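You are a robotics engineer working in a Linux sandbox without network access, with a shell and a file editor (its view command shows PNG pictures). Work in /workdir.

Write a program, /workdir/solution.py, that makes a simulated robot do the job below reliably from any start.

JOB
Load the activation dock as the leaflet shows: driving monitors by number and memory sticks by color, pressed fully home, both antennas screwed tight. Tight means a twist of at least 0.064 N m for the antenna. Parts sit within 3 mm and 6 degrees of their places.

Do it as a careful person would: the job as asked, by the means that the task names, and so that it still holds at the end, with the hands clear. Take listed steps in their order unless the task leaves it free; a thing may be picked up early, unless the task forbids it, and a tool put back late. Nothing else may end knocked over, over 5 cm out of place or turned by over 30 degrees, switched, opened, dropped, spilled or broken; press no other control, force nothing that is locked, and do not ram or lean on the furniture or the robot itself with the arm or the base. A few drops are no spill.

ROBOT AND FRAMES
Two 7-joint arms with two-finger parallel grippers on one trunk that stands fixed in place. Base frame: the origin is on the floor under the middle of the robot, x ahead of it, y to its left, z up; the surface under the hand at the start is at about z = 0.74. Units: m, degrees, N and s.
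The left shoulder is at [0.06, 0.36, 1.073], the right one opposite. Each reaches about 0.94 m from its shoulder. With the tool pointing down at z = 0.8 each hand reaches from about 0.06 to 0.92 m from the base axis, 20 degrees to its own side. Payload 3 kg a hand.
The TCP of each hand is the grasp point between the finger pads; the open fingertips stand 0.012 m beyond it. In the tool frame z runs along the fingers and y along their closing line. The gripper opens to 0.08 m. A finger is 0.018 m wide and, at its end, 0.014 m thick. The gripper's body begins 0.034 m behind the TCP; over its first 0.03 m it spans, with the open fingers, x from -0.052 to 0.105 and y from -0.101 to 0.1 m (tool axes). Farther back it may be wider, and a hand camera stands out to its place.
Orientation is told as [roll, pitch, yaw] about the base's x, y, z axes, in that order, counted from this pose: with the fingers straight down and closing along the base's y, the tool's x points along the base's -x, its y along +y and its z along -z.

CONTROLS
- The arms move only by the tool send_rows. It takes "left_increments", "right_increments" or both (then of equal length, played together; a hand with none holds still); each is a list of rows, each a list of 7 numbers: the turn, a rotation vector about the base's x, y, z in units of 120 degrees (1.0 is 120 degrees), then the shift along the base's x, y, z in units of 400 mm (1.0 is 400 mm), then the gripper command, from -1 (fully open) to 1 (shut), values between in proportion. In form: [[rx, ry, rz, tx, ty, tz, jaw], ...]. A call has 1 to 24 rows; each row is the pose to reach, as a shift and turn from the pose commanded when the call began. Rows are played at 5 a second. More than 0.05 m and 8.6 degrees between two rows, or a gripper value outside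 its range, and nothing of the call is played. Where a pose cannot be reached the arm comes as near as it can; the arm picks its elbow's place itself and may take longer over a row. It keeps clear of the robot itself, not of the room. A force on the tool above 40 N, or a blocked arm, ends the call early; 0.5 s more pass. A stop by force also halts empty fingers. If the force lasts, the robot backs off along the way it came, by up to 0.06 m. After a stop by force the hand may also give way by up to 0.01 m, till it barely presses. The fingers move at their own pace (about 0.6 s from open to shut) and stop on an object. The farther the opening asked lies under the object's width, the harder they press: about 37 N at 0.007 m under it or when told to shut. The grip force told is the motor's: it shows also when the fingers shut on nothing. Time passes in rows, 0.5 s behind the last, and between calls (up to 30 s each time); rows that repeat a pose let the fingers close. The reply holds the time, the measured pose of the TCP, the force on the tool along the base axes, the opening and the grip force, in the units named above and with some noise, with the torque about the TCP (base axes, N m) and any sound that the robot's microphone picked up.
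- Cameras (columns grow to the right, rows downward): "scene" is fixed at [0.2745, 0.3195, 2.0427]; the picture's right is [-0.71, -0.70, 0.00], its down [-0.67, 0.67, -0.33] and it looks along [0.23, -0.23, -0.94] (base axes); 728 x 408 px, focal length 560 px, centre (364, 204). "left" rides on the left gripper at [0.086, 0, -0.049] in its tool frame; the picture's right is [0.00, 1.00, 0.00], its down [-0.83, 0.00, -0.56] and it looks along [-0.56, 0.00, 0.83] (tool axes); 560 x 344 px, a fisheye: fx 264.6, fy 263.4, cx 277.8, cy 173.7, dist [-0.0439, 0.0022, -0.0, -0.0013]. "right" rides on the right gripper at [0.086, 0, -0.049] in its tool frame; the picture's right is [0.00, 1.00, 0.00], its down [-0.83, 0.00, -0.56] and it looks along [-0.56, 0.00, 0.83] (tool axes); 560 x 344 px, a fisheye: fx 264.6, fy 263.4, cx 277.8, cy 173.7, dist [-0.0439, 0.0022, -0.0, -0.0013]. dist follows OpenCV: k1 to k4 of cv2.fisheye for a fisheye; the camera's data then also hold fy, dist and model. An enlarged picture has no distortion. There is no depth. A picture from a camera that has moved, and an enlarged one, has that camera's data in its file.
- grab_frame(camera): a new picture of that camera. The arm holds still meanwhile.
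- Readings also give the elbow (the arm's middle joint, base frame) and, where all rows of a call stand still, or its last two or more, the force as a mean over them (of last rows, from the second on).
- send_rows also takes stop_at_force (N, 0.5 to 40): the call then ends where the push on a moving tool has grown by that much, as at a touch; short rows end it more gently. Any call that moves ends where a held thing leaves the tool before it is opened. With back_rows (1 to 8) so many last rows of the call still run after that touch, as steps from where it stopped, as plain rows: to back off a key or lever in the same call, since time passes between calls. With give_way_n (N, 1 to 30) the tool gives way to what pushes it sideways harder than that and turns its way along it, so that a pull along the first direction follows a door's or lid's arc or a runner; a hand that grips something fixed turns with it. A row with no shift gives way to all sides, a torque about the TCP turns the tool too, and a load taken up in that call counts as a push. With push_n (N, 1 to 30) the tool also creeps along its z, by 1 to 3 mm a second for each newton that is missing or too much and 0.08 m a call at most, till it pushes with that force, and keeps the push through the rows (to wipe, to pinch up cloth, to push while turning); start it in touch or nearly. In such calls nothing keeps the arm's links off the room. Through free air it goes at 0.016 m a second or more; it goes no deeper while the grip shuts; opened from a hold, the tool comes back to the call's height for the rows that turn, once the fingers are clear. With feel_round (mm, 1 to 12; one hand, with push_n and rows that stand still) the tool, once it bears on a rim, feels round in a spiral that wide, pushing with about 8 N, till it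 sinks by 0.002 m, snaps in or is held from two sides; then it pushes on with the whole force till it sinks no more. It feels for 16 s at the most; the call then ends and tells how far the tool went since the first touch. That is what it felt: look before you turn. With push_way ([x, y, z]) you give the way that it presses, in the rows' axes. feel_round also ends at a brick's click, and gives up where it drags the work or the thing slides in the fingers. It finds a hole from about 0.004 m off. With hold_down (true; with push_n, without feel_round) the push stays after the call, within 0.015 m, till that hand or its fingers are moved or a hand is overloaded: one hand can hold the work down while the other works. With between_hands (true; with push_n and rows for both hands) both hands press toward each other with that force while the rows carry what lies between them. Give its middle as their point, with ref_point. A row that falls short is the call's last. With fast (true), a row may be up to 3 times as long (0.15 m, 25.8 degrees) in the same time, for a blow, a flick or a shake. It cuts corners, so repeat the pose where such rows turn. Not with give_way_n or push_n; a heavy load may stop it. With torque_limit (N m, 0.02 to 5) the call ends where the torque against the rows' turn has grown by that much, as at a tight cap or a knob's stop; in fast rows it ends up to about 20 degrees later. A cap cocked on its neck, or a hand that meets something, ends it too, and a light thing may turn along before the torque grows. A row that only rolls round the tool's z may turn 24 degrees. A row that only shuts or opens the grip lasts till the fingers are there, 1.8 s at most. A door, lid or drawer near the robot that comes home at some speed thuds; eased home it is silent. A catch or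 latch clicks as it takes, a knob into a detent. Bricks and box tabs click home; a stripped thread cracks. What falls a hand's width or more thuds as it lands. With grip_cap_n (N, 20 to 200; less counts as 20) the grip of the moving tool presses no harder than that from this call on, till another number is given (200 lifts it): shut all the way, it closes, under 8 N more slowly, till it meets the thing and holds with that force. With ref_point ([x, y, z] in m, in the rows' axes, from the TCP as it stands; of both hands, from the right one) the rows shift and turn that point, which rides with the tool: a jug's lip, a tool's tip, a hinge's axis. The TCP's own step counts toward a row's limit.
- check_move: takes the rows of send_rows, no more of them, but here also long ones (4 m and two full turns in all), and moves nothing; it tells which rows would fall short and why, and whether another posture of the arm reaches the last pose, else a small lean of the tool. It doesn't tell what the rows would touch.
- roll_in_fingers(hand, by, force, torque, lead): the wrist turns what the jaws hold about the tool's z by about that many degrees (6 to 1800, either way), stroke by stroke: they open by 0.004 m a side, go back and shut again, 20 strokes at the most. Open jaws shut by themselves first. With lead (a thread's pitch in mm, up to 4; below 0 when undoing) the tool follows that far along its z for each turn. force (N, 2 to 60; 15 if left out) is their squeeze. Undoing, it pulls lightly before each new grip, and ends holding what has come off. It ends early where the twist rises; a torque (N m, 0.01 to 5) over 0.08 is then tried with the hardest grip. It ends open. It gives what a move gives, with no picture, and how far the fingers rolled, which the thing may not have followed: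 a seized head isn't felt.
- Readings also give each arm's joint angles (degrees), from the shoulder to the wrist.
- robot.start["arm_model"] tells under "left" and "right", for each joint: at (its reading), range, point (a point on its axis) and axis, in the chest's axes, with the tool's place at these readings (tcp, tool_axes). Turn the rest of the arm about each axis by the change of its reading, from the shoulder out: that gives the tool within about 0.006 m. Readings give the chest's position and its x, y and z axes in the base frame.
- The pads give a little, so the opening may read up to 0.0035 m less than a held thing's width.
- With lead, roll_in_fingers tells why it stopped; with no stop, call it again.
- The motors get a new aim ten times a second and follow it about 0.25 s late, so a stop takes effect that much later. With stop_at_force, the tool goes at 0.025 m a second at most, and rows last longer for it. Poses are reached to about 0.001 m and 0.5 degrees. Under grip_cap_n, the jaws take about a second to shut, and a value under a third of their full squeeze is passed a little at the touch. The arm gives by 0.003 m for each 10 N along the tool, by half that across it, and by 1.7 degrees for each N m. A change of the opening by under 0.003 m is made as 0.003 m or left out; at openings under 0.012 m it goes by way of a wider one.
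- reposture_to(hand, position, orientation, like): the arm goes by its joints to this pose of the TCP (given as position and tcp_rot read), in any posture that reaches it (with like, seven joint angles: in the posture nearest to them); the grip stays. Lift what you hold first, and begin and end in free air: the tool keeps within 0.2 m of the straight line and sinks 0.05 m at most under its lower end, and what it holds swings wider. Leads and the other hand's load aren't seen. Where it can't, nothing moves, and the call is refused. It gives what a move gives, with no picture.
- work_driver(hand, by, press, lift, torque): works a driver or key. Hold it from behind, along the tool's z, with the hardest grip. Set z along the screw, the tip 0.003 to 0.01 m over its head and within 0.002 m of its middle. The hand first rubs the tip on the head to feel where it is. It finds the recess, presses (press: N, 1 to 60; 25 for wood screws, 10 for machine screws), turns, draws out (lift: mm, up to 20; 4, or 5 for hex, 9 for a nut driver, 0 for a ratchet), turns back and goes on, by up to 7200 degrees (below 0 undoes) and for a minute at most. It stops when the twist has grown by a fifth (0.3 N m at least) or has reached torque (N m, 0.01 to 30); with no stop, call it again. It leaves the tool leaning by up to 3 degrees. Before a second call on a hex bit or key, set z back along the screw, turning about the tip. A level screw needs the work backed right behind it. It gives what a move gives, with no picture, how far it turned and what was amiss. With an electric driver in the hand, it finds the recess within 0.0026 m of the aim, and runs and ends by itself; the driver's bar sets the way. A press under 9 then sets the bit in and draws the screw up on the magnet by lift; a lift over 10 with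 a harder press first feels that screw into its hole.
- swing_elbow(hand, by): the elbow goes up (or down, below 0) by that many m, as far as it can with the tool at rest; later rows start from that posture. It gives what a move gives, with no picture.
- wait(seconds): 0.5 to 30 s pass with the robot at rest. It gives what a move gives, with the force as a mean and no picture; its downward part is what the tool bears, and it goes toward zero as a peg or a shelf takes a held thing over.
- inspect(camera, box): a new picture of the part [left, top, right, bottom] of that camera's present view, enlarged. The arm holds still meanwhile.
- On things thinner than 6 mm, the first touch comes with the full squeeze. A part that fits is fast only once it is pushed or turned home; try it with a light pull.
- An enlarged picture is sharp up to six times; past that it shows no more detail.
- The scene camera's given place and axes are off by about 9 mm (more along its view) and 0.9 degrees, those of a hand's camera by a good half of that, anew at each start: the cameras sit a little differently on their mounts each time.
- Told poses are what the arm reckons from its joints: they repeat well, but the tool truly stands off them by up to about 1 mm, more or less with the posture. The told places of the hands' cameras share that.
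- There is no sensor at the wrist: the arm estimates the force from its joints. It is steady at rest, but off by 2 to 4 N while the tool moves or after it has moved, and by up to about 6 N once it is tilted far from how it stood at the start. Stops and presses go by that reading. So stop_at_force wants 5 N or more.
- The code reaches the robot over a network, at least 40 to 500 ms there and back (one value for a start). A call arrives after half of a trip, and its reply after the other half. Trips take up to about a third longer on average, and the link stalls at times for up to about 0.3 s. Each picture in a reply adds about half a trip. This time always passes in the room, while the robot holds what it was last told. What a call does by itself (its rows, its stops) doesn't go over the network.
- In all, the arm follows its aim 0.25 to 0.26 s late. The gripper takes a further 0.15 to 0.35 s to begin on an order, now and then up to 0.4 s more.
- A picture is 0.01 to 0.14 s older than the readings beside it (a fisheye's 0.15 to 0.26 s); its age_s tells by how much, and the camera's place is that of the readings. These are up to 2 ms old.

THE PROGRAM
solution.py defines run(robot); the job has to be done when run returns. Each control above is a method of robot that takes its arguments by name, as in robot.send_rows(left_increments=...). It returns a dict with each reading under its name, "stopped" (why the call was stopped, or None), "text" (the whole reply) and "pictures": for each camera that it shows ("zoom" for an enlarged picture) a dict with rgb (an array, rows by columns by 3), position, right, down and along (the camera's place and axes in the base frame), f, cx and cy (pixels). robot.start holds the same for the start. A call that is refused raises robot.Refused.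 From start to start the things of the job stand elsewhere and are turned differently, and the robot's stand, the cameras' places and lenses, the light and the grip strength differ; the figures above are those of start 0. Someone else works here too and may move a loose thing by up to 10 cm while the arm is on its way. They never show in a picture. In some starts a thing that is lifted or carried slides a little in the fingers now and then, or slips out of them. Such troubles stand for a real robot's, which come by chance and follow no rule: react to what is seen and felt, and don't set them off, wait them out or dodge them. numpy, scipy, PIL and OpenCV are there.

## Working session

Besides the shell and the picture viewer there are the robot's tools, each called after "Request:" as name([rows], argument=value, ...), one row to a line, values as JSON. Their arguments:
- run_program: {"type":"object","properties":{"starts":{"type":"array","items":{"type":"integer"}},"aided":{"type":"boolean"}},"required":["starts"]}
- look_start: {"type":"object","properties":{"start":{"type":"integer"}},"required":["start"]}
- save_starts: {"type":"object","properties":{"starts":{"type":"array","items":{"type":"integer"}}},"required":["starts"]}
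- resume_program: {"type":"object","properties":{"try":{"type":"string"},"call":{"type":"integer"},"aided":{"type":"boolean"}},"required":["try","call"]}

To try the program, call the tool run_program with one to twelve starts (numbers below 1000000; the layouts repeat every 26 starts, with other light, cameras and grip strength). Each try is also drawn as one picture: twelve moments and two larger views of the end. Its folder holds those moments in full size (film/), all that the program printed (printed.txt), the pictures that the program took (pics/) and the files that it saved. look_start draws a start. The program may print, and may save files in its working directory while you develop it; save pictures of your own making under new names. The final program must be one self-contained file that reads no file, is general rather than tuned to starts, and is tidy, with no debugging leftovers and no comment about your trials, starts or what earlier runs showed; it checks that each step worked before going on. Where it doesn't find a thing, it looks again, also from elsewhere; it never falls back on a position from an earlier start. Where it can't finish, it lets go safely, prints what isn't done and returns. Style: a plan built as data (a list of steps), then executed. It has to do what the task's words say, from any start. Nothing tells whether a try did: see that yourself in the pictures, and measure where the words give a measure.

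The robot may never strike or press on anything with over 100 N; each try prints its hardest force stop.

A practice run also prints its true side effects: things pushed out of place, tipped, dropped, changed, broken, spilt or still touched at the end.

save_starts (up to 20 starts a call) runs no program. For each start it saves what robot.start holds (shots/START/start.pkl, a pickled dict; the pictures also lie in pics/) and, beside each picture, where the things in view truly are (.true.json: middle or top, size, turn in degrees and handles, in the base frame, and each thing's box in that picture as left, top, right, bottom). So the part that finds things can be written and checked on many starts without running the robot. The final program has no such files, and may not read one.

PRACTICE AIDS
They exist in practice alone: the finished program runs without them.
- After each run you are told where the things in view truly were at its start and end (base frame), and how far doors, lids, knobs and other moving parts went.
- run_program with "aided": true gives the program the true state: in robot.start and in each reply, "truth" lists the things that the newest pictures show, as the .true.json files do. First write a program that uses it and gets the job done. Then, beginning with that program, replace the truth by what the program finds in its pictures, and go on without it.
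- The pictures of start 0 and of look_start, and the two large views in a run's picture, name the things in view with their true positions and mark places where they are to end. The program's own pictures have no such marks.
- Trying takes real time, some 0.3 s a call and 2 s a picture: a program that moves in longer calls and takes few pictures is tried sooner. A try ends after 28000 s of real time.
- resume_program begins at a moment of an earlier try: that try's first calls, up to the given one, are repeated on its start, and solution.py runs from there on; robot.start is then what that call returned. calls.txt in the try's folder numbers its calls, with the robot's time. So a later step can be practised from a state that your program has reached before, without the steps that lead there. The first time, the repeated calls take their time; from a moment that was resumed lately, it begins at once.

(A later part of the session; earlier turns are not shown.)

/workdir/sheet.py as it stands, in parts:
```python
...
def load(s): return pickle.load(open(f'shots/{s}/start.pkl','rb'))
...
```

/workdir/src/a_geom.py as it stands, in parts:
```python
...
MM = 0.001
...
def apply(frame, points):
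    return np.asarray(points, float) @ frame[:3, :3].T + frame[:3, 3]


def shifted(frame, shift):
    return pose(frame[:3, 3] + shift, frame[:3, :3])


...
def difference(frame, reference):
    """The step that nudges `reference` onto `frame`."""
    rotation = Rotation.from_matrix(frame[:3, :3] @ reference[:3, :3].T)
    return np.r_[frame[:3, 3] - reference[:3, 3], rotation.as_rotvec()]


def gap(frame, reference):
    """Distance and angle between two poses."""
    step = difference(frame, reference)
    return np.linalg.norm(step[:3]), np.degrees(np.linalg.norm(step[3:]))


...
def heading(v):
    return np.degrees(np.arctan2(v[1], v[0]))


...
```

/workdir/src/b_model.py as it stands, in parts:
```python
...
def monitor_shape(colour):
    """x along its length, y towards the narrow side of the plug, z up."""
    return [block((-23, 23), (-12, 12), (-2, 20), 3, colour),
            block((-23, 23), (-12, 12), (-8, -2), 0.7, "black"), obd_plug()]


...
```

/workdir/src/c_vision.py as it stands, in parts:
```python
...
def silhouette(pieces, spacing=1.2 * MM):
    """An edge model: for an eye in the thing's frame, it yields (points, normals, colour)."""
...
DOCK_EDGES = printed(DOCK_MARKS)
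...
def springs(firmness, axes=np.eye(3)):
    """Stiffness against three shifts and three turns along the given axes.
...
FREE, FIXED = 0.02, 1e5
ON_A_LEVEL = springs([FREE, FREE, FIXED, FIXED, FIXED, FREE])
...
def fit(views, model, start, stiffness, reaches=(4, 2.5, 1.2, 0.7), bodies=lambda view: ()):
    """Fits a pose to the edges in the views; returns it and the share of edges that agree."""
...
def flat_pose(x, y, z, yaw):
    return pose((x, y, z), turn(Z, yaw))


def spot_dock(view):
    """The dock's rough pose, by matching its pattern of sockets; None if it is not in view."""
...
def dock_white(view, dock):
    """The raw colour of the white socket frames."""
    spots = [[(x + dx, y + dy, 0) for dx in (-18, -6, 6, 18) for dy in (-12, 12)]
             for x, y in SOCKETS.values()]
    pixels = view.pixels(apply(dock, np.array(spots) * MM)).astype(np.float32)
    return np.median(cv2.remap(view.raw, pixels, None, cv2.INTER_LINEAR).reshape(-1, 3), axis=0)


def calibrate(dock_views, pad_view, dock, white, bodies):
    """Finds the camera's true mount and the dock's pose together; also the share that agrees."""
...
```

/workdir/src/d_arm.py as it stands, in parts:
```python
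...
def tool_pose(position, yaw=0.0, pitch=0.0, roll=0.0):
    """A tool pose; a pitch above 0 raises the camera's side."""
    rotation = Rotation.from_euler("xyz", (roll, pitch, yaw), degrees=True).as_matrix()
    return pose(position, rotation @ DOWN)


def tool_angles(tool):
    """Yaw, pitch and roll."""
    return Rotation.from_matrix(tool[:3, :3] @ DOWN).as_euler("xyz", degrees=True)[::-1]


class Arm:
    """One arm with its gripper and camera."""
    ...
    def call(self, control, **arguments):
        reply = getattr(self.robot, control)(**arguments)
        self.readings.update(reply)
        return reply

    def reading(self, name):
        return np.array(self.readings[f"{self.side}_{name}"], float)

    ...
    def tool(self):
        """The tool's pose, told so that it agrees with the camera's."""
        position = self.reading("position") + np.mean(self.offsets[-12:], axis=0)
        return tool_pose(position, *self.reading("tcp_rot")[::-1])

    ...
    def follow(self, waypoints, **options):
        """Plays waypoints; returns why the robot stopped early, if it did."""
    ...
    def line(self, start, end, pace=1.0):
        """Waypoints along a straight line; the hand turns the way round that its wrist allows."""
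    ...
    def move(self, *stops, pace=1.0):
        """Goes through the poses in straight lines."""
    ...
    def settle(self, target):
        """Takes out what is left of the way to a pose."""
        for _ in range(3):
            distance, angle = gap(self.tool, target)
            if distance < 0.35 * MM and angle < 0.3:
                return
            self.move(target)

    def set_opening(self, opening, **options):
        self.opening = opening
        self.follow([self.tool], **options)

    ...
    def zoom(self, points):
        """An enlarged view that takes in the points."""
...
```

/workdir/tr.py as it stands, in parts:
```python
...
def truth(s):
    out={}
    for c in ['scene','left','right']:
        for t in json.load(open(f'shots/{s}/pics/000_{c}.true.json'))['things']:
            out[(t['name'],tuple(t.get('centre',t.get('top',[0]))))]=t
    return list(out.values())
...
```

```bash
cd /workdir && cat src/d_arm.py; cat mk.sh; cat sheet.py tr.py mont.py dv.py; cat docks.json | head -c 1500
```

```text
# ---------------------------------------------------------------- the arms

DOWN = np.diag([-1.0, 1.0, -1.0])
OPEN = 0.080
ROW_SHIFT, ROW_TURN, MOST_ROWS = 0.047, 8.3, 24


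class Trouble(Exception):
    """A step did not work out; it may be tried again."""


def tool_pose(position, yaw=0.0, pitch=0.0, roll=0.0):
    """A tool pose; a pitch above 0 raises the camera's side."""
    rotation = Rotation.from_euler("xyz", (roll, pitch, yaw), degrees=True).as_matrix()
    return pose(position, rotation @ DOWN)


def tool_angles(tool):
    """Yaw, pitch and roll."""
    return Rotation.from_matrix(tool[:3, :3] @ DOWN).as_euler("xyz", degrees=True)[::-1]


class Arm:
    """One arm with its gripper and camera."""

    def __init__(self, robot, side, readings):
        self.robot, self.side, self.readings = robot, side, readings
        self.sign = 1 if side == "left" else -1
        self.shoulder = np.array([0.06, 0.36 * self.sign, 1.073])
        self.lens = robot.start["pictures"][side]
        self.white, self.mount = 180.0, np.eye(4)
        self.opening = OPEN
        self.offsets = [View(self.lens).tool[:3, 3] - self.reading("position")]

    def call(self, control, **arguments):
        reply = getattr(self.robot, control)(**arguments)
        self.readings.update(reply)
        return reply

    def reading(self, name):
        return np.array(self.readings[f"{self.side}_{name}"], float)

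    @property
    def tool(self):
        """The tool's pose, told so that it agrees with the camera's."""
        position = self.reading("position") + np.mean(self.offsets[-12:], axis=0)
        return tool_pose(position, *self.reading("tcp_rot")[::-1])

    @property
    def width(self):
        return float(self.reading("width"))

    # -- reach

    def stretch(self, tool):
        """The distance from shoulder to wrist that a pose asks for."""
        way = tool[:3, 2]
        span = tool[:3, 3] - 0.207 * way - self.shoulder
        return np.linalg.norm(span - 0.088 * unit(span - (span @ way) * way))

    def twist(self, tool):
        """The last joint's angle for a pose, counted from the middle of its range."""
        span = tool[:3, 3] - 0.207 * tool[:3, 2] - self.shoulder
        outward = unit(span * (1, 1, 0))
        local = np.cross(np.cross(Z, outward), tool[:3, 2]) @ tool[:3, :3]
        return wrapped(np.degrees(np.arctan2(local[1], local[0])) + 45 * self.sign)

    def strain(self, tool):
        """0 for a comfortable pose, 1 and more for one that is out of reach."""
        stretch = self.stretch(tool)
        return max(0, (stretch - 0.66) / 0.052, (0.30 - stretch) / 0.05,
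                   (abs(self.twist(tool)) - 125) / 30)

    # -- moving

    def rows(self, waypoints, start=None):
        start = self.tool if start is None else start
        jaw = float(np.clip(1 - 2 * self.opening / OPEN, -1, 1))
        steps = (difference(point, start) for point in waypoints)
        return [[*map(float, np.degrees(step[3:]) / 120), *map(float, step[:3] / 0.4), jaw]
                for step in steps]

    def follow(self, waypoints, **options):
        """Plays waypoints; returns why the robot stopped early, if it did."""
        for first in range(0, len(waypoints), MOST_ROWS - 3):
            rows = self.rows(waypoints[first:first + MOST_ROWS - 3])
            stopped = self.call("send_rows", **{f"{self.side}_increments": rows}, **options)["stopped"]
            if stopped:
                return stopped
        return None

    def line(self, start, end, pace=1.0):
        """Waypoints along a straight line; the hand turns the way round that its wrist allows."""
        first, last = tool_angles(start), tool_angles(end)
        swing = self.twist(end) - self.twist(start)
        last[0] = first[0] + swing + wrapped(last[0] - first[0] - swing)
        shift = end[:3, 3] - start[:3, 3]
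        count = int(np.ceil(max(np.linalg.norm(shift) / ROW_SHIFT,
                                np.linalg.norm(last - first) / ROW_TURN, 1e-6) / pace))
        return [tool_pose(start[:3, 3] + share * shift, *(first + share * (last - first)))
                for share in np.arange(1, count + 1) / count]

    def move(self, *stops, pace=1.0):
        """Goes through the poses in straight lines."""
        waypoints = []
        for start, end in zip((self.tool, *stops), stops):
            waypoints += self.line(start, end, pace)
        stopped = self.follow(waypoints)
        distance, angle = gap(self.tool, stops[-1])
        if stopped or distance > 8 * MM or angle > 3:
            raise Trouble(f"the {self.side} arm fell short by {distance / MM:.0f} mm and "
                          f"{angle:.0f} degrees ({stopped or 'out of reach'})")

    def settle(self, target):
        """Takes out what is left of the way to a pose."""
        for _ in range(3):
            distance, angle = gap(self.tool, target)
            if distance < 0.35 * MM and angle < 0.3:
                return
            self.move(target)

    def set_opening(self, opening, **options):
        self.opening = opening
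        self.follow([self.tool], **options)

    # -- looking

    def snap(self):
        """The camera's whole view."""
        return self.view_of(self.call("grab_frame", camera=self.side)["pictures"][self.side])

    def zoom(self, points):
        """An enlarged view that takes in the points."""
        camera = self.tool @ CAMERA @ self.mount
        pixels = project(self.lens, apply(inverse(camera), points))
        size = np.array(self.lens["rgb"].shape[1::-1])
        half = np.maximum(np.ptp(pixels, axis=0) / 2, 40)
        middle = np.clip((pixels.min(axis=0) + pixels.max(axis=0)) / 2, 40, size - 40)
        box = np.r_[np.maximum(middle - half, 0), np.minimum(middle + half, size)]
        reply = self.call("inspect", camera=self.side, box=[int(round(edge)) for edge in box])
        return self.view_of(reply["pictures"]["zoom"])

    def view_of(self, picture):
        view = View(picture, self.white, self.mount)
        self.offsets.append(view.tool[:3, 3] - self.reading("position"))
        return view
#!/bin/bash
# mk.sh body.py : library + an experiment
cat src/a_geom.py src/b_model.py src/c_vision.py src/d_arm.py $@ > solution.py
import pickle,sys,cv2,numpy as np
def load(s): return pickle.load(open(f'shots/{s}/start.pkl','rb'))
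if __name__=='__main__':
    cam=sys.argv[1]; ss=[int(a) for a in sys.argv[3:]]
    ims=[]
    for s in ss:
        im=load(s)['pictures'][cam]['rgb'][:,:,::-1].copy()
        cv2.putText(im,str(s),(5,25),0,0.9,(0,255,255),2); ims.append(im)
    while len(ims)%2: ims.append(ims[0]*0)
    cv2.imwrite(sys.argv[2],np.vstack([np.hstack(ims[i:i+2]) for i in range(0,len(ims),2)]))
import json,glob,sys
def truth(s):
    out={}
    for c in ['scene','left','right']:
        for t in json.load(open(f'shots/{s}/pics/000_{c}.true.json'))['things']:
            out[(t['name'],tuple(t.get('centre',t.get('top',[0]))))]=t
    return list(out.values())
if __name__=='__main__':
  from sheet import load
  for s in range(26):
    d=load(s)
    print('---',s,d['left_position'],d['right_position'],d['pictures']['scene']['position'])
    for t in sorted(truth(s),key=lambda t:t['name']):
        if t['name'] in('driving monitor','plug-in holder','leaflet') or 'dock' in t['name'] :
            if t['name']=='driving monitor' and t['tilt']==0 and t['centre'][2]>0.765: continue
            print('   ',t['name'],t['centre'],t['yaw'],t['tilt'], t['size'] if t['name'] not in('driving monitor','plug-in holder') else '')
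import sys,cv2,numpy as np
def mont(ims,cols,scale=1.0,labels=None):
    ims=[cv2.resize(i,None,fx=scale,fy=scale,interpolation=cv2.INTER_AREA if scale<1 else cv2.INTER_CUBIC) if scale!=1 else i.copy() for i in ims]
    h=max(i.shape[0] for i in ims); w=max(i.shape[1] for i in ims)
    rows=(len(ims)+cols-1)//cols
    o=np.zeros((rows*h,cols*w,3),np.uint8)
    for k,i in enumerate(ims):
        if labels: cv2.putText(i,labels[k],(3,14),0,0.45,(0,255,255),1)
        o[k//cols*h:k//cols*h+i.shape[0],k%cols*w:k%cols*w+i.shape[1]]=i
    return o
if __name__=='__main__':
    out=sys.argv[1]; cols=int(sys.argv[2]); sc=float(sys.argv[3]); fs=sys.argv[4:]
    cv2.imwrite(out,mont([cv2.imread(f) for f in fs],cols,sc,[f.split('/')[-1][:-4] for f in fs]))
import numpy as np, cv2, pickle
from lib0 import *
def axes(pic): return np.array([pic['right'],pic['down'],pic['along']],float)
def proj(pic,P):
    c=(np.asarray(P,float)-pic['position'])@axes(pic).T
    return np.stack([pic['f']*c[...,0]/c[...,2]+pic['cx'],pic['f']*c[...,1]/c[...,2]+pic['cy']],-1)
def rect(pic,o,ex,ey,w,h,res):
    u=np.arange(-w/2,w/2,res); v=np.arange(-h/2,h/2,res)
    P=np.array(o)+u[None,:,None]*np.array(ex)+v[:,None,None]*np.array(ey)
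    q=proj(pic,P).astype(np.float32)
    return cv2.remap(pic['rgb'][:,:,::-1],q[...,0],q[...,1],cv2.INTER_CUBIC)
def grid(im,w,h,res,step=0.01,lab=2):
    im=im.copy(); ov=im.copy()
    for k in range(-40,41):
        x=int(round((k*step+w/2)/res)); y=int(round((k*step+h/2)/res))
        c=(0,0,255) if k==0 else (255,255,0)
        cv2.line(ov,(x,0),(x,im.shape[0]),c,1); cv2.line(ov,(0,y),(im.shape[1],y),c,1)
    im=cv2.addWeighted(im,0.7,ov,0.3,0)
    for k in range(-40,41,lab):
        x=int(round((k*step+w/2)/res)); y=int(round((k*step+h/2)/res))
        cv2.putText(im,'%g'%(k*step*1000),(x-8,12),0,0.35,(0,255,255),1); cv2.putText(im,'%g'%(k*step*1000),(0,y+4),0,0.35,(0,255,255),1)
    return im
{"0": [0.6859999999999997, 0.08599999999999963, 1], "1": [0.7119999999999997, -0.0600000000000005, 1], "2": [0.6779999999999997, 0.0519999999999996, -1], "3": [0.7679999999999998, 0.0479999999999996, 1], "4": [0.6319999999999997, 0.03799999999999959, 0], "5": [0.6219999999999997, 0.09599999999999964, 0], "6": [0.6339999999999997, 0.0499999999999996, 1], "7": [0.7159999999999997, 0.023999999999999577, 1], "8": [0.6859999999999997, 0.08599999999999963, 1], "9": [0.7259999999999998, 0.09399999999999964, -1], "10": [0.7379999999999998, -0.008000000000000451, 0], "11": [0.6839999999999997, 0.043999999999999595, 0], "12": [0.7879999999999998, 0.12999999999999967, -1], "13": [0.6399999999999997, -0.004000000000000448, 1], "14": [0.6699999999999997, -0.04000000000000048, 0], "15": [0.6239999999999997, 0.04199999999999959, 0], "16": [0.7299999999999998, 0.0039999999999995595, 1], "17": [0.6859999999999997, 0.04199999999999959, 1], "18": [0.6319999999999997, 0.0459999999999996, 0], "19": [0.7259999999999998, -0.04400000000000048, 0], "20": [0.7239999999999998, -0.010000000000000453, 1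], "21": [0.6879999999999997, 0.007999999999999563, 1], "22": [0.7239999999999998, -0.056000000000000494, -1], "23": [0.7719999999999998, 0.03999999999999959, 0], "24": [0.7339999999999998, 0.09599999999999964, 0], "25": [0.6339999999999997, 0.02799999999999958, 0]}
```

View /workdir/start0/pics/000_scene.png

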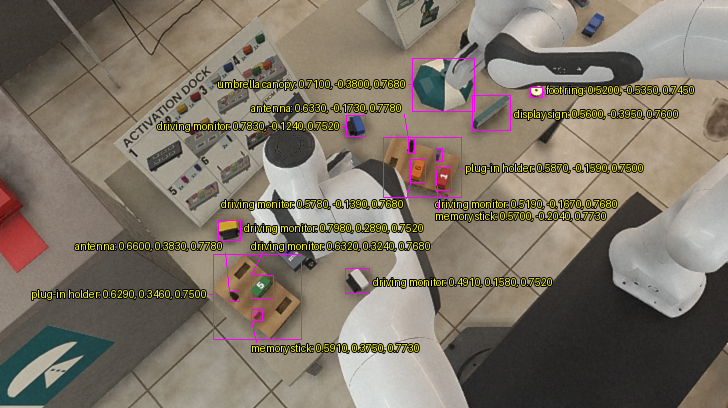

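```bash
cd /workdir && cat body.py; cat t4.py; python -c "
from tr import truth
for s in (4,5):
  print(s)
  for t in sorted(truth(s),key=lambda t:t['name']): print('  ',t['name'],t.get('centre'),t.get('size'),t.get('yaw'),t.get('tilt'))
"
```

```text
import pickle,time
def run(robot):
    rd=dict(robot.start); A={s:Arm(robot,s,rd) for s in('left','right')}
    log=[]; c=np.array([0.632,0.038,0.776])
    corners=c+np.array([[x,y,0] for x in(-.06,.06) for y in(-.15,.15)])
    for s,a in A.items(): a.move(tool_pose((0.42,0.5*a.sign,1.02)))
    for s,a in A.items():
        g=a.sign
        for off,yaw,pitch,roll in [((-0.09,0.11,0.15),0,0,0),((-0.09,-0.08,0.15),0,0,0),((0.0,0.04,0.17),0,30,0),((-0.17,0,0.1),0,-22,0),((-0.05,0.04,0.2),-90,5,0),((0.06,0,0.17),-90,25,0),((0.07,0.02,0.14),-180,0,0),((-0.02,0.02,0.18),-180,32,0),((0,-0.06,0.2),70,5,0),((-0.06,0.08,0.17),0,5,-25)]:
            T=tool_pose(c+np.array(off)*(1,g,1),yaw*g,pitch,roll*g)
            try: a.move(T)
            except Trouble as e: print(e)
            e1=difference(a.tool,T)/MM; a.call('wait',seconds=0.7); e2=difference(a.tool,T)/MM
            v=a.zoom(corners); log.append(('dock',s,v.lens))
            print(s,off,yaw,pitch,'J',a.reading('joint angles'),'twist %.0f stretch %.3f'%(a.twist(T),a.stretch(T)),e1.round(1),e2.round(1),(difference(v.tool,T)/MM).round(1))
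        a.move(tool_pose(c+(-0.17,0,0.13),0,25*0))
        for w in (0.08,0.04,0.0):
            a.set_opening(w); 
            v=a.zoom(apply(a.tool,[(x,y*(w/2+0.012),z) for x in(-.014,.014) for y in(-1,1) for z in(-.01,.016)])); log.append(('fing',s,v.lens,a.width))
        T=a.tool
        for k in range(8):
            if k%2: a.call('wait',seconds=1.0)
            else: a.follow([shifted(a.tool,np.array([1,1,1])*MM*[0.5,0.5,-1,0][k//2])])
            print((difference(a.tool,T)/MM).round(1),a.reading('ft_force'))
        a.opening=OPEN; a.move(tool_pose((0.42,0.5*a.sign,1.02)))
    pickle.dump(log,open('log.pkl','wb'))
for f in('a_geom','b_model','c_vision'): exec(open(f'src/{f}.py').read())
import pickle
np.set_printoptions(suppress=True,linewidth=200)
for run in('009_start4','009_start32'):
    L=pickle.load(open(f'runs/{run}/log.pkl','rb'))
    for s in('left','right'):
        V=[View(l[2]) for l in L if l[0]=='dock' and l[1]==s]; F=[View(l[2]) for l in L if l[0]=='fing' and l[1]==s][0]
        d=spot_dock(V[0]); d,a=fit(V[:1],DOCK_EDGES,d,springs([FREE,FREE,3,300,300,FREE]),(6,3,2)); w=dock_white(V[0],d)
        for sub in(range(10),[0],[0,4],[0,7],[0,4,7]):
            D,m,a=calibrate([V[i] for i in sub],F,d,w,lambda v:())
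            print(run,s,len(sub),(D[:3,3]*1000).round(2),round(heading(D[:3,0]),2),(difference(m,np.eye(4))*1000).round(1),round(a,2))
4
   antenna [0.605, -0.251, 0.778] [0.013, 0.013, 0.062] -98.0 0
   antenna [0.666, 0.327, 0.778] [0.013, 0.013, 0.062] -86.0 0
   display sign [0.51, -0.445, 0.76] [0.11, 0.014, 0.04] -96.0 0
   driving monitor [0.498, -0.025, 0.752] [0.046, 0.024, 0.04] 76.0 90
   driving monitor [0.773, 0.146, 0.752] [0.046, 0.024, 0.04] -104.0 90
   driving monitor [0.752, -0.123, 0.752] [0.046, 0.024, 0.04] -108.0 90
   driving monitor [0.448, 0.136, 0.752] [0.046, 0.024, 0.04] -45.0 90
   driving monitor [0.621, 0.208, 0.76] [0.046, 0.024, 0.04] 1.0 0
   driving monitor [0.578, -0.192, 0.768] [0.046, 0.024, 0.04] -98.0 0
   foot ring [0.47, -0.585, 0.745] [0.03, 0.03, 0.01] -90.0 0
   leaflet [0.925, 0.064, 0.873] [0.42, 0.193, 0.265] -93.0 0
   memory stick [0.535, -0.241, 0.773] [0.019, 0.009, 0.05] -98.0 0
   memory stick [0.596, 0.322, 0.773] [0.019, 0.009, 0.05] -86.0 0
   plug-in holder [0.575, -0.213, 0.75] [0.106, 0.18, 0.02] -98.0 0
   plug-in holder [0.634, 0.292, 0.75] [0.106, 0.18, 0.02] -86.0 0
   umbrella canopy [0.66, -0.43, 0.768] [0.164, 0.164, 0.057] -90.0 0
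5
   antenna [0.677, -0.147, 0.778] [0.013, 0.013, 0.062] -86.0 0
   antenna [0.711, 0.335, 0.778] [0.013, 0.013, 0.062] -116.0 0
   display sign [0.51, -0.395, 0.76] [0.11, 0.014, 0.04] -96.0 0
   driving monitor [0.484, -0.14, 0.752] [0.046, 0.024, 0.04] 87.0 90
   driving monitor [0.714, 0.273, 0.768] [0.046, 0.024, 0.04] 64.0 0
   driving monitor [0.75, -0.094, 0.752] [0.046, 0.024, 0.04] -85.0 90
   driving monitor [0.516, 0.336, 0.752] [0.046, 0.024, 0.04] 83.0 90
   driving monitor [0.655, 0.301, 0.768] [0.046, 0.024, 0.04] -116.0 0
   driving monitor [0.638, -0.094, 0.768] [0.046, 0.024, 0.04] -86.0 0
   foot ring [0.47, -0.535, 0.745] [0.03, 0.03, 0.01] -90.0 0
   memory stick [0.607, -0.152, 0.773] [0.019, 0.009, 0.05] -86.0 0
   memory stick [0.648, 0.366, 0.773] [0.019, 0.009, 0.05] -116.0 0
   plug-in holder [0.639, -0.116, 0.75] [0.106, 0.18, 0.02] -86.0 0
   plug-in holder [0.665, 0.321, 0.75] [0.106, 0.18, 0.02] -116.0 0
   umbrella canopy [0.66, -0.38, 0.768] [0.164, 0.164, 0.057] -90.0 0
```

```bash
cd /workdir && cat > harness.py <<'EOF'
import pickle,os,time,re
np.set_printoptions(suppress=True,linewidth=200,precision=2)
LOG=[]
class Dummy: pass
def setup(robot,key,c,sides=('left','right')):
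    f=f'/workdir/state_{key}.pkl'
    rd=dict(robot.start)
    if 'pictures' not in rd or 'scene' not in rd['pictures'] or rd.get('time_s',1)>0.5:
        st=pickle.load(open(f,'rb'))
        fake=Dummy(); fake.start=st['start']; A={s:Arm(fake,s,dict(st['start'])) for s in('left','right')}
        for s,a in A.items():
            a.robot=robot; a.readings=rd
            a.__dict__.update(st[s])
        if 'left_position' not in rd: A['left'].call('wait',seconds=0.5)
        return A,st['start']
    A={s:Arm(robot,s,rd) for s in('left','right')}
    c=np.array([*c,0.776]); corners=c+np.array([[x,y,0] for x in(-.06,.06) for y in(-.15,.15)])
    for s,a in A.items(): a.move(tool_pose((0.42,0.5*a.sign,1.02))); a.dock=None
    for s in sides:
        a=A[s]; g=a.sign; V=[]
        for off,yaw,pitch in [((-0.09,0.11,0.15),0,0),((-0.05,0.04,0.2),-90,5),((-0.02,0.02,0.18),-180,32)]:
            a.move(tool_pose(c+np.array(off)*(1,g,1),yaw*g,pitch)); V.append(a.zoom(corners))
            if yaw==0: F=a.zoom(apply(a.tool,[(x,y*0.052,z) for x in(-.014,.014) for y in(-1,1) for z in(-.01,.016)]))
        d=spot_dock(V[0]); d,_=fit(V[:1],DOCK_EDGES,d,springs([FREE,FREE,3,300,300,FREE]),(6,3,2)); a.white=dock_white(V[0],d)
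        a.dock,a.mount,ag=calibrate(V,F,d,a.white,lambda v:()); print(s,'dock',a.dock[:3,3]*1000,heading(a.dock[:3,0]),ag)
        a.move(tool_pose((0.42,0.5*a.sign,1.02)))
    pickle.dump({'start':dict(robot.start),**{s:dict(white=a.white,mount=a.mount,dock=a.dock,offsets=a.offsets) for s,a in A.items()}},open(f,'wb'))
    return A,robot.start
def say(a,tag,rep=None,text=False):
    r=a.readings
    print(f"{tag}: t={r['time_s']:.1f} p={a.tool[:3,3]*1000} ang={tool_angles(a.tool)} F={a.reading('ft_force')} M={np.round(a.reading('moment'),3).tolist()} w={a.width*1000:.1f} g={a.reading('grasp_force')} stop={r.get('stopped')}")
    if text: print('    TEXT',' | '.join(l for l in r['text'].split('\n') if not re.match(r'(left|right|chest|time)[_ ]',l))[:600])
def things(a,name):
    return [(t['centre'],t['yaw'],t['tilt']) for t in a.readings.get('truth',[]) if t['name']==name]
def shot(a,tag,points):
    v=a.zoom(points); LOG.append((tag,a.side,v.lens,a.width)); cv2.imwrite(f'z_{len(LOG):02d}_{tag}.png',v.lens['rgb'][:,:,::-1]); pickle.dump(LOG,open('log.pkl','wb')); return v
def box(c,r): return np.array(c)+np.array(list(itertools.product((-r,r),repeat=3)))
EOF
cat > body.py <<'EOF'
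def run(robot):
    A,st=setup(robot,5,(0.622,0.096),('left',))
    a=A['left']; D=a.dock; dy=heading(D[:3,0])
    # green monitor -> socket 5
    m=flat_pose(0.655,0.301,0.768,-116)
    a.opening=0.05
    T=tool_pose((0.655,0.301,0.780),-116)
    a.move(shifted(T,0.08*Z)); say(a,'above')
    v=shot(a,'above',box(m[:3,3],0.03))
    m,ag=fit([v],silhouette(monitor_shape('green')),m,ON_A_LEVEL); print('fit',m[:3,3]*1000,heading(m[:3,0]),ag)
    T=tool_pose((*m[:2,3],0.780),heading(m[:3,0]))
    a.move(T); a.settle(T); say(a,'at')
    a.set_opening(0.0); say(a,'shut',text=True)
    a.move(shifted(T,0.06*Z)); say(a,'lift',text=True)
    shot(a,'held',box(a.tool[:3,3]-0.01*Z,0.025))
    s=apply(D,np.array([0,-33,0])*MM)
    P=tool_pose(s+Z*(0.012+0.008),dy)   # seated pose
    a.move(shifted(P,0.07*Z),shifted(P,0.018*Z)); a.settle(shifted(P,0.018*Z)); say(a,'hover'); print('seat',P[:3,3]*1000)
    shot(a,'hover',box(s+0.01*Z,0.03))
    a.follow([shifted(P,z*MM*Z) for z in (14,10,6,2,-2)],stop_at_force=6); say(a,'down',text=True)
    for n in (5,10,15,20,30):
        a.follow([a.tool]*6,push_n=n); say(a,f'push{n}',text=True)
    shot(a,'in',box(s+0.01*Z,0.03))
    a.set_opening(0.04); say(a,'open',text=True)
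    a.move(shifted(P,0.08*Z)); shot(a,'after',box(s+0.01*Z,0.03)); print(things(a,'driving monitor'))
    # pink stick
    k=np.array([0.648,0.366,0.773]); a.opening=0.03
    T=tool_pose((*k[:2],0.790),-116)
    a.move(shifted(T,0.08*Z)); shot(a,'stick',box(k,0.025))
    a.move(T); a.settle(T); a.set_opening(0.0); say(a,'shut',text=True)
    a.move(shifted(T,0.06*Z)); say(a,'lift',text=True)
    shot(a,'stickheld',box(a.tool[:3,3]-0.017*Z,0.025))
    s=apply(D,np.array([128,-33,0])*MM)
    P=tool_pose(s+Z*(0.042-0.012),dy)
    a.move(shifted(P,0.07*Z),shifted(P,0.018*Z)); a.settle(shifted(P,0.018*Z)); say(a,'hover'); print('seat',P[:3,3]*1000)
    shot(a,'hover',box(s+0.01*Z,0.025))
    a.follow([shifted(P,z*MM*Z) for z in (14,10,6,2,-2)],stop_at_force=6); say(a,'down',text=True)
    a.follow([a.tool]*6,push_n=10,feel_round=3); say(a,f'feel',text=True)
    for n in (15,20,30):
        a.follow([a.tool]*6,push_n=n); say(a,f'push{n}',text=True)
    shot(a,'in',box(s+0.01*Z,0.025))
    a.set_opening(0.03); say(a,'open',text=True)
    a.move(shifted(P,0.08*Z)); shot(a,'after',box(s+0.01*Z,0.025)); print(things(a,'memory stick'))
    # antenna
    k=np.array([0.711,0.335,0.778]); a.opening=0.035
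    T=tool_pose((*k[:2],0.790),-26)
    a.move(shifted(T,0.08*Z)); shot(a,'ant',box(k,0.03))
    a.move(T); a.settle(T); a.set_opening(0.0); say(a,'shut',text=True)
    a.move(shifted(T,0.07*Z)); say(a,'lift',text=True)
    shot(a,'antheld',box(a.tool[:3,3]-0.017*Z,0.028))
    s=apply(D,np.array([-128,44,0])*MM)
    P=tool_pose(s+Z*(0.043),0)
    a.move(shifted(P,0.07*Z),shifted(P,0.022*Z)); a.settle(shifted(P,0.022*Z)); say(a,'hover'); print('seat',P[:3,3]*1000)
    shot(a,'hover',box(s+0.015*Z,0.02))
    a.follow([shifted(P,z*MM*Z) for z in (18,14,10,6,2,-2)],stop_at_force=5); say(a,'down',text=True)
    shot(a,'on',box(s+0.015*Z,0.02))
    for k in range(3):
        a.call('roll_in_fingers',hand='left',by=720,force=15,torque=0.075,lead=0.7); say(a,'roll',text=True); a.opening=a.width
        shot(a,'rolled',box(s+0.015*Z,0.02)); print(things(a,'antenna'))
    a.set_opening(0.03); a.move(shifted(a.tool,0.08*Z))
EOF
./mk.sh harness.py body.py
```

```text
(no output)
```

Request:
run_program(starts=[5], aided=true)

```text
start 5: the program crashed; ended at 54 s after 34 calls; force stops 0; side effects: none; picture: runs/010_start5/film.png
truly, at the start (base frame, m): driving monitor middle [0.484, -0.14, 0.752], turned 87.0 degrees; driving monitor middle [0.714, 0.273, 0.768], turned 64.0 degrees; driving monitor middle [0.75, -0.094, 0.752], turned -85.0 degrees; driving monitor middle [0.516, 0.336, 0.752], turned 83.0 degrees; driving monitor middle [0.655, 0.301, 0.768], turned -116.0 degrees; driving monitor middle [0.638, -0.094, 0.768], turned -86.0 degrees; memory stick middle [0.607, -0.152, 0.773], turned -86.0 degrees; memory stick middle [0.648, 0.366, 0.773], turned -116.0 degrees; antenna middle [0.677, -0.147, 0.778], turned -86.0 degrees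; antenna middle [0.711, 0.335, 0.778], turned -116.0 degrees; display sign middle [0.51, -0.395, 0.76], turned -96.0 degrees; plug-in holder middle [0.639, -0.116, 0.75], turned -86.0 degrees; umbrella canopy middle [0.66, -0.38, 0.768], turned -90.0 degrees; plug-in holder middle [0.665, 0.321, 0.75], turned -116.0 degrees; foot ring middle [0.47, -0.535, 0.745], turned -90.0 degrees
truly, at the end (base frame, m): driving monitor middle [0.484, -0.14, 0.752], turned 87.0 degrees; driving monitor middle [0.714, 0.273, 0.768], turned 64.0 degrees; driving monitor middle [0.75, -0.094, 0.752], turned -85.0 degrees; driving monitor middle [0.516, 0.336, 0.752], turned 83.0 degrees; driving monitor middle [0.6, 0.095, 0.782], turned -90.0 degrees; driving monitor middle [0.638, -0.094, 0.768], turned -86.0 degrees; memory stick middle [0.607, -0.152, 0.773], turned -86.0 degrees; memory stick middle [0.648, 0.366, 0.773], turned -116.0 degrees; antenna middle [0.677, -0.147, 0.778], turned -86.0 degrees; antenna middle [0.711, 0.335, 0.778], turned -116.0 degrees; plug-in holder middle [0.639, -0.116, 0.75], turned -86.0 degrees; plug-in holder middle [0.665, 0.321, 0.75], turned -116.0 degrees; foot ring middle [0.47, -0.535, 0.745], turned -90.0 degrees; leaflet middle [0.895, 0.077, 0.873], turned -87.0 degrees; display sign middle [0.51, -0.395, 0.76], turned -96.0 degrees; display base middle [0.62, -0.595, 0.759], turned -90.0 degrees
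 0.2] F=[ 0.5 -0.7  1.2] M=[0.16, 0.14, -0.06] w=50.0 g=0.1 stop=None
shut: t=32.1 p=[656.12 300.95 779.99] ang=[-115.5    0.1    0.2] F=[ 0.6 -0.8  1.1] M=[0.17, 0.14, -0.05] w=23.5 g=41.2 stop=None
    TEXT 
lift: t=33.5 p=[654.62 300.75 840.39] ang=[-115.5    0.     0.1] F=[ 0.9 -0.1  0.3] M=[0.16, 0.1, 0.0] w=24.0 g=40.9 stop=None
    TEXT 
hover: t=38.9 p=[600.75  95.37 811.57] ang=[-90.3   0.1   0.2] F=[ 1.3  0.1 -0.2] M=[0.01, 0.22, -0.05] w=24.0 g=41.3 stop=None
seat [600.72  95.3  794.05]
down: t=40.9 p=[600.55  94.92 801.57] ang=[-90.   -0.1  -0.3] F=[ 0.4 -2.2 -2.4] M=[0.26, 0.14, -0.04] w=24.0 g=41.5 stop=stopped in row 5 (left hand): the force on the tool changed by as much as was asked; the commanded pose now lies on the row's line, as far along as the tool got
    TEXT stopped in row 5 (left hand): the force on the tool changed by as much as was asked; the commanded pose now lies on the row's line, as far along as the tool got
push5: t=42.8 p=[600.75  94.92 800.27] ang=[-90.   -0.1  -0.3] F=[-2.7  0.   5.8] M=[0.26, 0.27, -0.06] w=24.0 g=40.9 stop=None
    TEXT 
push10: t=44.7 p=[600.75  94.82 799.47] ang=[-90.   -0.1  -0.3] F=[-3.9  0.9  8.8] M=[0.26, 0.25, -0.06] w=24.0 g=40.8 stop=None
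    TEXT 
push15: t=46.6 p=[601.05  94.82 798.67] ang=[-90.   -0.1  -0.3] F=[-5.7  2.4 15.6] M=[0.28, 0.36, -0.07] w=24.0 g=40.7 stop=None
    TEXT 
push20: t=48.5 p=[600.95  94.92 794.07] ang=[-90.   -0.1  -0.3] F=[-6.9  3.2 16.4] M=[0.2, 0.25, -0.14] w=24.0 g=41.6 stop=None
    TEXT heard: snap
push30: t=50.5 p=[600.85  94.82 793.97] ang=[-90.   -0.3   0.1] F=[-12.5   4.9  28.2] M=[-0.29, 0.17, -0.21] w=24.0 g=40.9 stop=None
    TEXT 
open: t=53.0 p=[600.76  94.82 793.86] ang=[-90.   -0.3   0.1] F=[ 0.6 -0.2  1. ] M=[0.15, 0.17, -0.09] w=39.9 g=0.0 stop=None
    TEXT 
Traceback (most recent call last):
  File "solution.py", line 693, in run
    a.move(shifted(P,0.08*Z)); shot(a,'after',box(s+0.01*Z,0.03)); print(things(a,'driving monitor'))
    ~~~~~~^^^^^^^^^^^^^^^^^^^
  File "solution.py", line 596, in move
    raise Trouble(f"the {self.side} arm fell short by {distance / MM:.0f} mm and "
<run_path>.Trouble: the left arm fell short by 13 mm and 0 degrees (out of reach)
```

```bash
cd /workdir && cat runs/010_start5/calls.txt | cut -c1-260 | tail -16; head -8 runs/010_start5/printed.txt; cd runs/010_start5; python ../../mont.py ../../v/m.png 4 0.7 z_*.png
```

```text
19 33.5 s send_rows
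20 33.7 s inspect
21 35.9 s send_rows
22 36.8 s send_rows
23 38.0 s send_rows
24 38.9 s send_rows
25 39.1 s inspect
26 40.9 s send_rows
27 42.8 s send_rows
28 44.7 s send_rows
29 46.6 s send_rows
30 48.5 s send_rows
31 50.5 s send_rows
32 50.7 s inspect
33 53.0 s send_rows
34 54.1 s send_rows
left dock [633.72  95.29 774.05] -90.01718865035966 0.9998925542607423
above: t=26.3 p=[655.86 300.65 859.87] ang=[-116.3    0.    -0.3] F=[-0.1 -0.5  1.2] M=[0.17, 0.06, -0.1] w=50.0 g=0.1 stop=None
fit [655.5  300.94 768.  ] -115.662517160883 0.8661062556212066
at: t=30.6 p=[656.12 300.95 780.19] ang=[-115.5    0.1    0.2] F=[ 0.5 -0.7  1.2] M=[0.16, 0.14, -0.06] w=50.0 g=0.1 stop=None
shut: t=32.1 p=[656.12 300.95 779.99] ang=[-115.5    0.1    0.2] F=[ 0.6 -0.8  1.1] M=[0.17, 0.14, -0.05] w=23.5 g=41.2 stop=None
    TEXT 
lift: t=33.5 p=[654.62 300.75 840.39] ang=[-115.5    0.     0.1] F=[ 0.9 -0.1  0.3] M=[0.16, 0.1, 0.0] w=24.0 g=40.9 stop=None
    TEXT 
```

View /workdir/v/m.png

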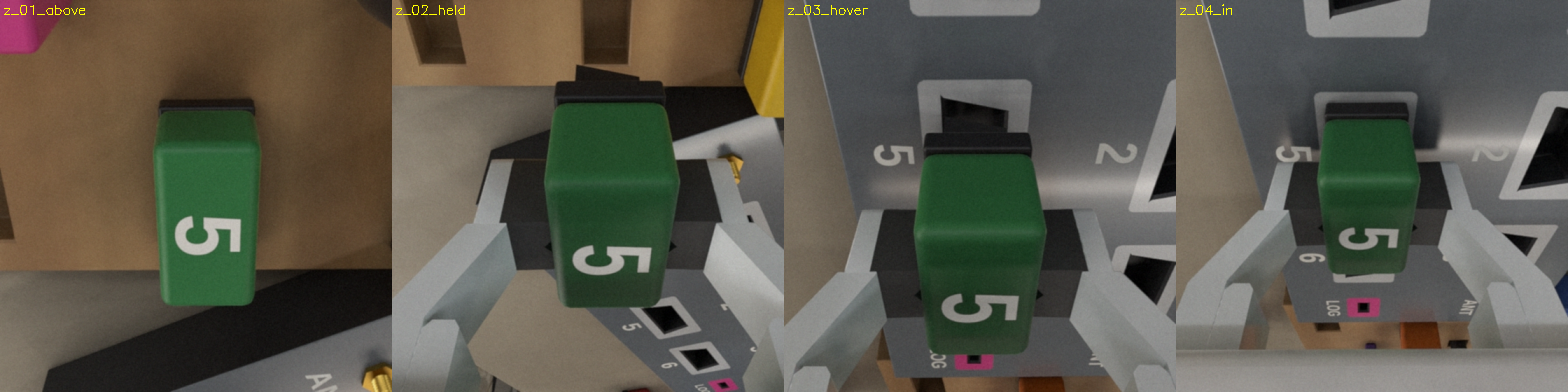

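```bash
cd /workdir && python - <<'EOF'
s=open('body.py').read()
a=s.index("    # green monitor"); b=s.index("    # pink stick")
s=s[:a]+'''    say(a,'start',text=True); print(a.readings['text'][:1500])
    a.opening=0.04
    for k in range(2):
        T=a.tool; a.follow(a.line(T,shifted(T,0.03*Z))); say(a,'up',text=True)
    a.call('wait',seconds=1); say(a,'wait',text=True)
'''+s[b:]
open('body.py','w').write(s)
s=open('src/d_arm.py').read()
s=s.replace('''        distance, angle = gap(self.tool, stops[-1])
        if stopped or''','''        if not stopped and gap(self.tool, stops[-1])[0] > 3 * MM:
            print('   (short)',difference(self.tool, stops[-1])/MM)
            stopped = self.follow(self.line(self.tool, stops[-1], pace))
        distance, angle = gap(self.tool, stops[-1])
        if stopped or''')
open('src/d_arm.py','w').write(s)
EOF
./mk.sh harness.py body.py
```

```text
(no output)
```

Request:
resume_program(try="010_start5", call=33, aided=true)

```text
start 5: the program crashed; ended at 68 s after 13 calls; force stops 0; side effects: none; picture: runs/011_start5/film.png
truly, at the start (base frame, m): driving monitor middle [0.484, -0.14, 0.752], turned 87.0 degrees; driving monitor middle [0.714, 0.273, 0.768], turned 64.0 degrees; driving monitor middle [0.75, -0.094, 0.752], turned -85.0 degrees; driving monitor middle [0.516, 0.336, 0.752], turned 83.0 degrees; driving monitor middle [0.655, 0.301, 0.768], turned -116.0 degrees; driving monitor middle [0.638, -0.094, 0.768], turned -86.0 degrees; memory stick middle [0.607, -0.152, 0.773], turned -86.0 degrees; memory stick middle [0.648, 0.366, 0.773], turned -116.0 degrees; antenna middle [0.677, -0.147, 0.778], turned -86.0 degrees; antenna middle [0.711, 0.335, 0.778], turned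 -116.0 degrees; display sign middle [0.51, -0.395, 0.76], turned -96.0 degrees; plug-in holder middle [0.639, -0.116, 0.75], turned -86.0 degrees; umbrella canopy middle [0.66, -0.38, 0.768], turned -90.0 degrees; plug-in holder middle [0.665, 0.321, 0.75], turned -116.0 degrees; foot ring middle [0.47, -0.535, 0.745], turned -90.0 degrees
truly, at the end (base frame, m): driving monitor middle [0.484, -0.14, 0.752], turned 87.0 degrees; driving monitor middle [0.714, 0.273, 0.768], turned 64.0 degrees; driving monitor middle [0.75, -0.094, 0.752], turned -85.0 degrees; driving monitor middle [0.516, 0.336, 0.752], turned 83.0 degrees; driving monitor middle [0.6, 0.095, 0.782], turned -90.0 degrees; driving monitor middle [0.638, -0.094, 0.768], turned -86.0 degrees; memory stick middle [0.607, -0.152, 0.773], turned -86.0 degrees; memory stick middle [0.625, 0.157, 0.783], turned -27.0 degrees; antenna middle [0.677, -0.147, 0.778], turned -86.0 degrees; antenna middle [0.711, 0.335, 0.778], turned -116.0 degrees; plug-in holder middle [0.639, -0.116, 0.75], turned -86.0 degrees; foot ring middle [0.47, -0.535, 0.745], turned -90.0 degrees; leaflet middle [0.895, 0.077, 0.873], turned -87.0 degrees; display sign middle [0.51, -0.395, 0.76], turned -96.0 degrees; plug-in holder middle [0.665, 0.321, 0.75], turned -116.0 degrees; display base middle [0.62, -0.595, 0.759], turned -90.0 degrees
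start: t=53.0 p=[600.76  94.65 793.87] ang=[-90.   -0.3   0.1] F=[ 0.6 -0.2  1. ] M=[0.15, 0.17, -0.09] w=39.9 g=0.0 stop=None
    TEXT 
time_s: 53.0
left_position: [0.6004, 0.0941, 0.7937]
left_tcp_rot: [0.1, -0.3, -90.0]
left_ft_force: [0.6, -0.2, 1.0]
left_mean force: [0.48, -0.28, 1.19]
left_moment: [0.15, 0.17, -0.09]
left_width: 0.0399
left_grasp_force: 0.0
left_joint angles: [19.0, 34.4, 7.0, 114.9, -7.2, 30.8, -59.1]
left_elbow: [0.2899, 0.2709, 1.2871]
right_position: [0.4214, -0.4988, 1.0197]
right_tcp_rot: [0.0, 0.0, 0.0]
right_ft_force: [0.5, 0.8, -1.8]
right_mean force: [0.53, 0.86, -1.77]
right_moment: [-0.06, 0.02, 0.16]
right_width: 0.0801
right_grasp_force: 0.0
right_joint angles: [-7.4, -25.2, -13.6, 151.9, -7.2, 52.9, -15.3]
right_elbow: [-0.0039, -0.3709, 1.3931]
left joints allow a turn about the tool's z of: [180.0, -220.0]
chest position: [-0.0001, -0.0, 1.0729]
chest axes: [[1.0, 0.0, 0.0], [0.0, 1.0, 0.0], [0.0, 0.0, 1.0]]
up: t=53.9 p=[600.16  94.95 809.87] ang=[-90.   -0.3   0.1] F=[ 0.5 -1.3  0. ] M=[0.36, 0.01, -0.03] w=39.9 g=0.2 stop=None
    TEXT 
up: t=54.8 p=[600.26  95.75 840.37] ang=[-90.   -0.3  -0.1] F=[ 0.2  0.2 -1.2] M=[0.13, 0.08, -0.09] w=39.9 g=0.0 stop=None
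    TEXT 
wait: t=56.5 p=[600.26  95.45 840.37] ang=[-90.   -0.3  -0.1] F=[ 1.1  0.1 -1. ] M=[0.14, 0.15, -0.05] w=39.9 g=0.1 stop=None
    TEXT 
shut: t=64.0 p=[647.98 365.81 789.89] ang=[-116.3    0.     0.3] F=[-0.5  0.1  0.7] M=[0.2, -0.15, -0.16] w=9.0 g=41.2 stop=None
    TEXT 
lift: t=65.2 p=[647.68 366.11 849.79] ang=[-115.9    0.2   -0.1] F=[ 0.3 -1.4 -1.2] M=[0.32, 0.07, -0.19] w=9.0 g=40.8 stop=None
    TEXT 
Traceback (most recent call last):
  File "solution.py", line 689, in run
    a.move(shifted(P,0.07*Z),shifted(P,0.018*Z)); a.settle(shifted(P,0.018*Z)); say(a,'hover'); print('seat',P[:3,3]*1000)
    ~~~~~~^^^^^^^^^^^^^^^^^^^^^^^^^^^^^^^^^^^^^^
  File "solution.py", line 599, in move
    raise Trouble(f"the {self.side} arm fell short by {distance / MM:.0f} mm and "
<run_path>.Trouble: the left arm fell short by 88 mm and 5 degrees (stopped in row 8 (left hand): the held thing left the tool; the commanded pose is now the measured one)
```

View /workdir/runs/011_start5/film.png

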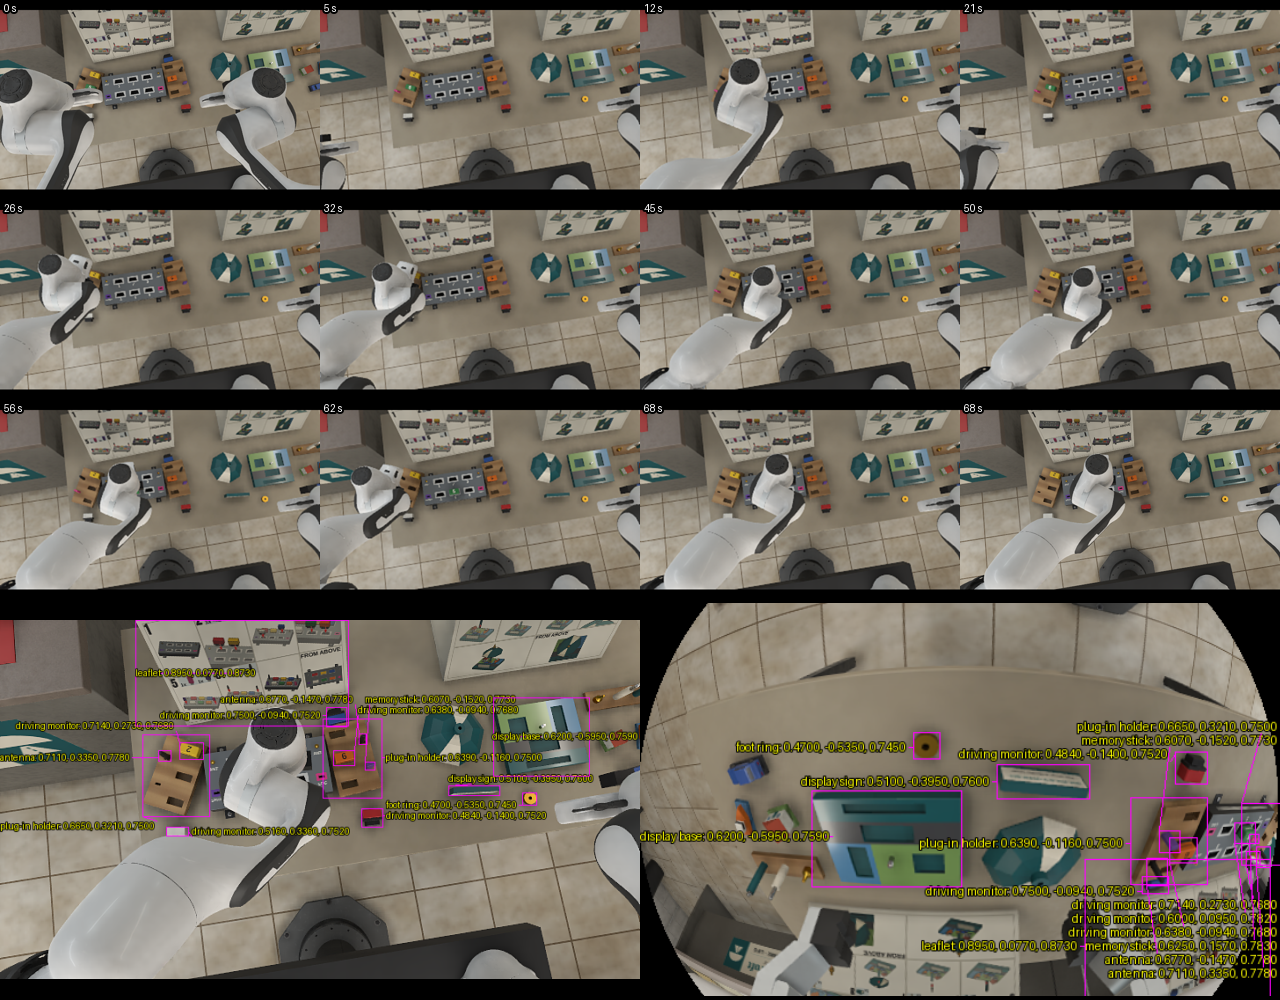

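```bash
cd /workdir && cd runs/011_start5; cat calls.txt | tail -14; ls . film; python ../../mont.py ../../v/m.png 2 1 z_*.png
```

```text
33 53.0 s send_rows
34 53.9 s send_rows
35 54.8 s send_rows
36 56.5 s wait
37 58.5 s send_rows
38 58.8 s inspect
39 60.0 s send_rows
40 60.9 s send_rows
41 61.8 s send_rows
42 62.7 s send_rows
43 64.0 s send_rows
44 65.2 s send_rows
45 65.4 s inspect
46 67.7 s send_rows
.:
calls.txt
film
film.png
log.pkl
pics
printed.txt
solution.py
z_01_stick.png
z_02_stickheld.png

film:
00_0s.png
01_5s.png
02_12s.png
03_21s.png
04_26s.png
05_32s.png
06_45s.png
07_50s.png
08_56s.png
09_62s.png
10_68s.png
11_68s.png
```

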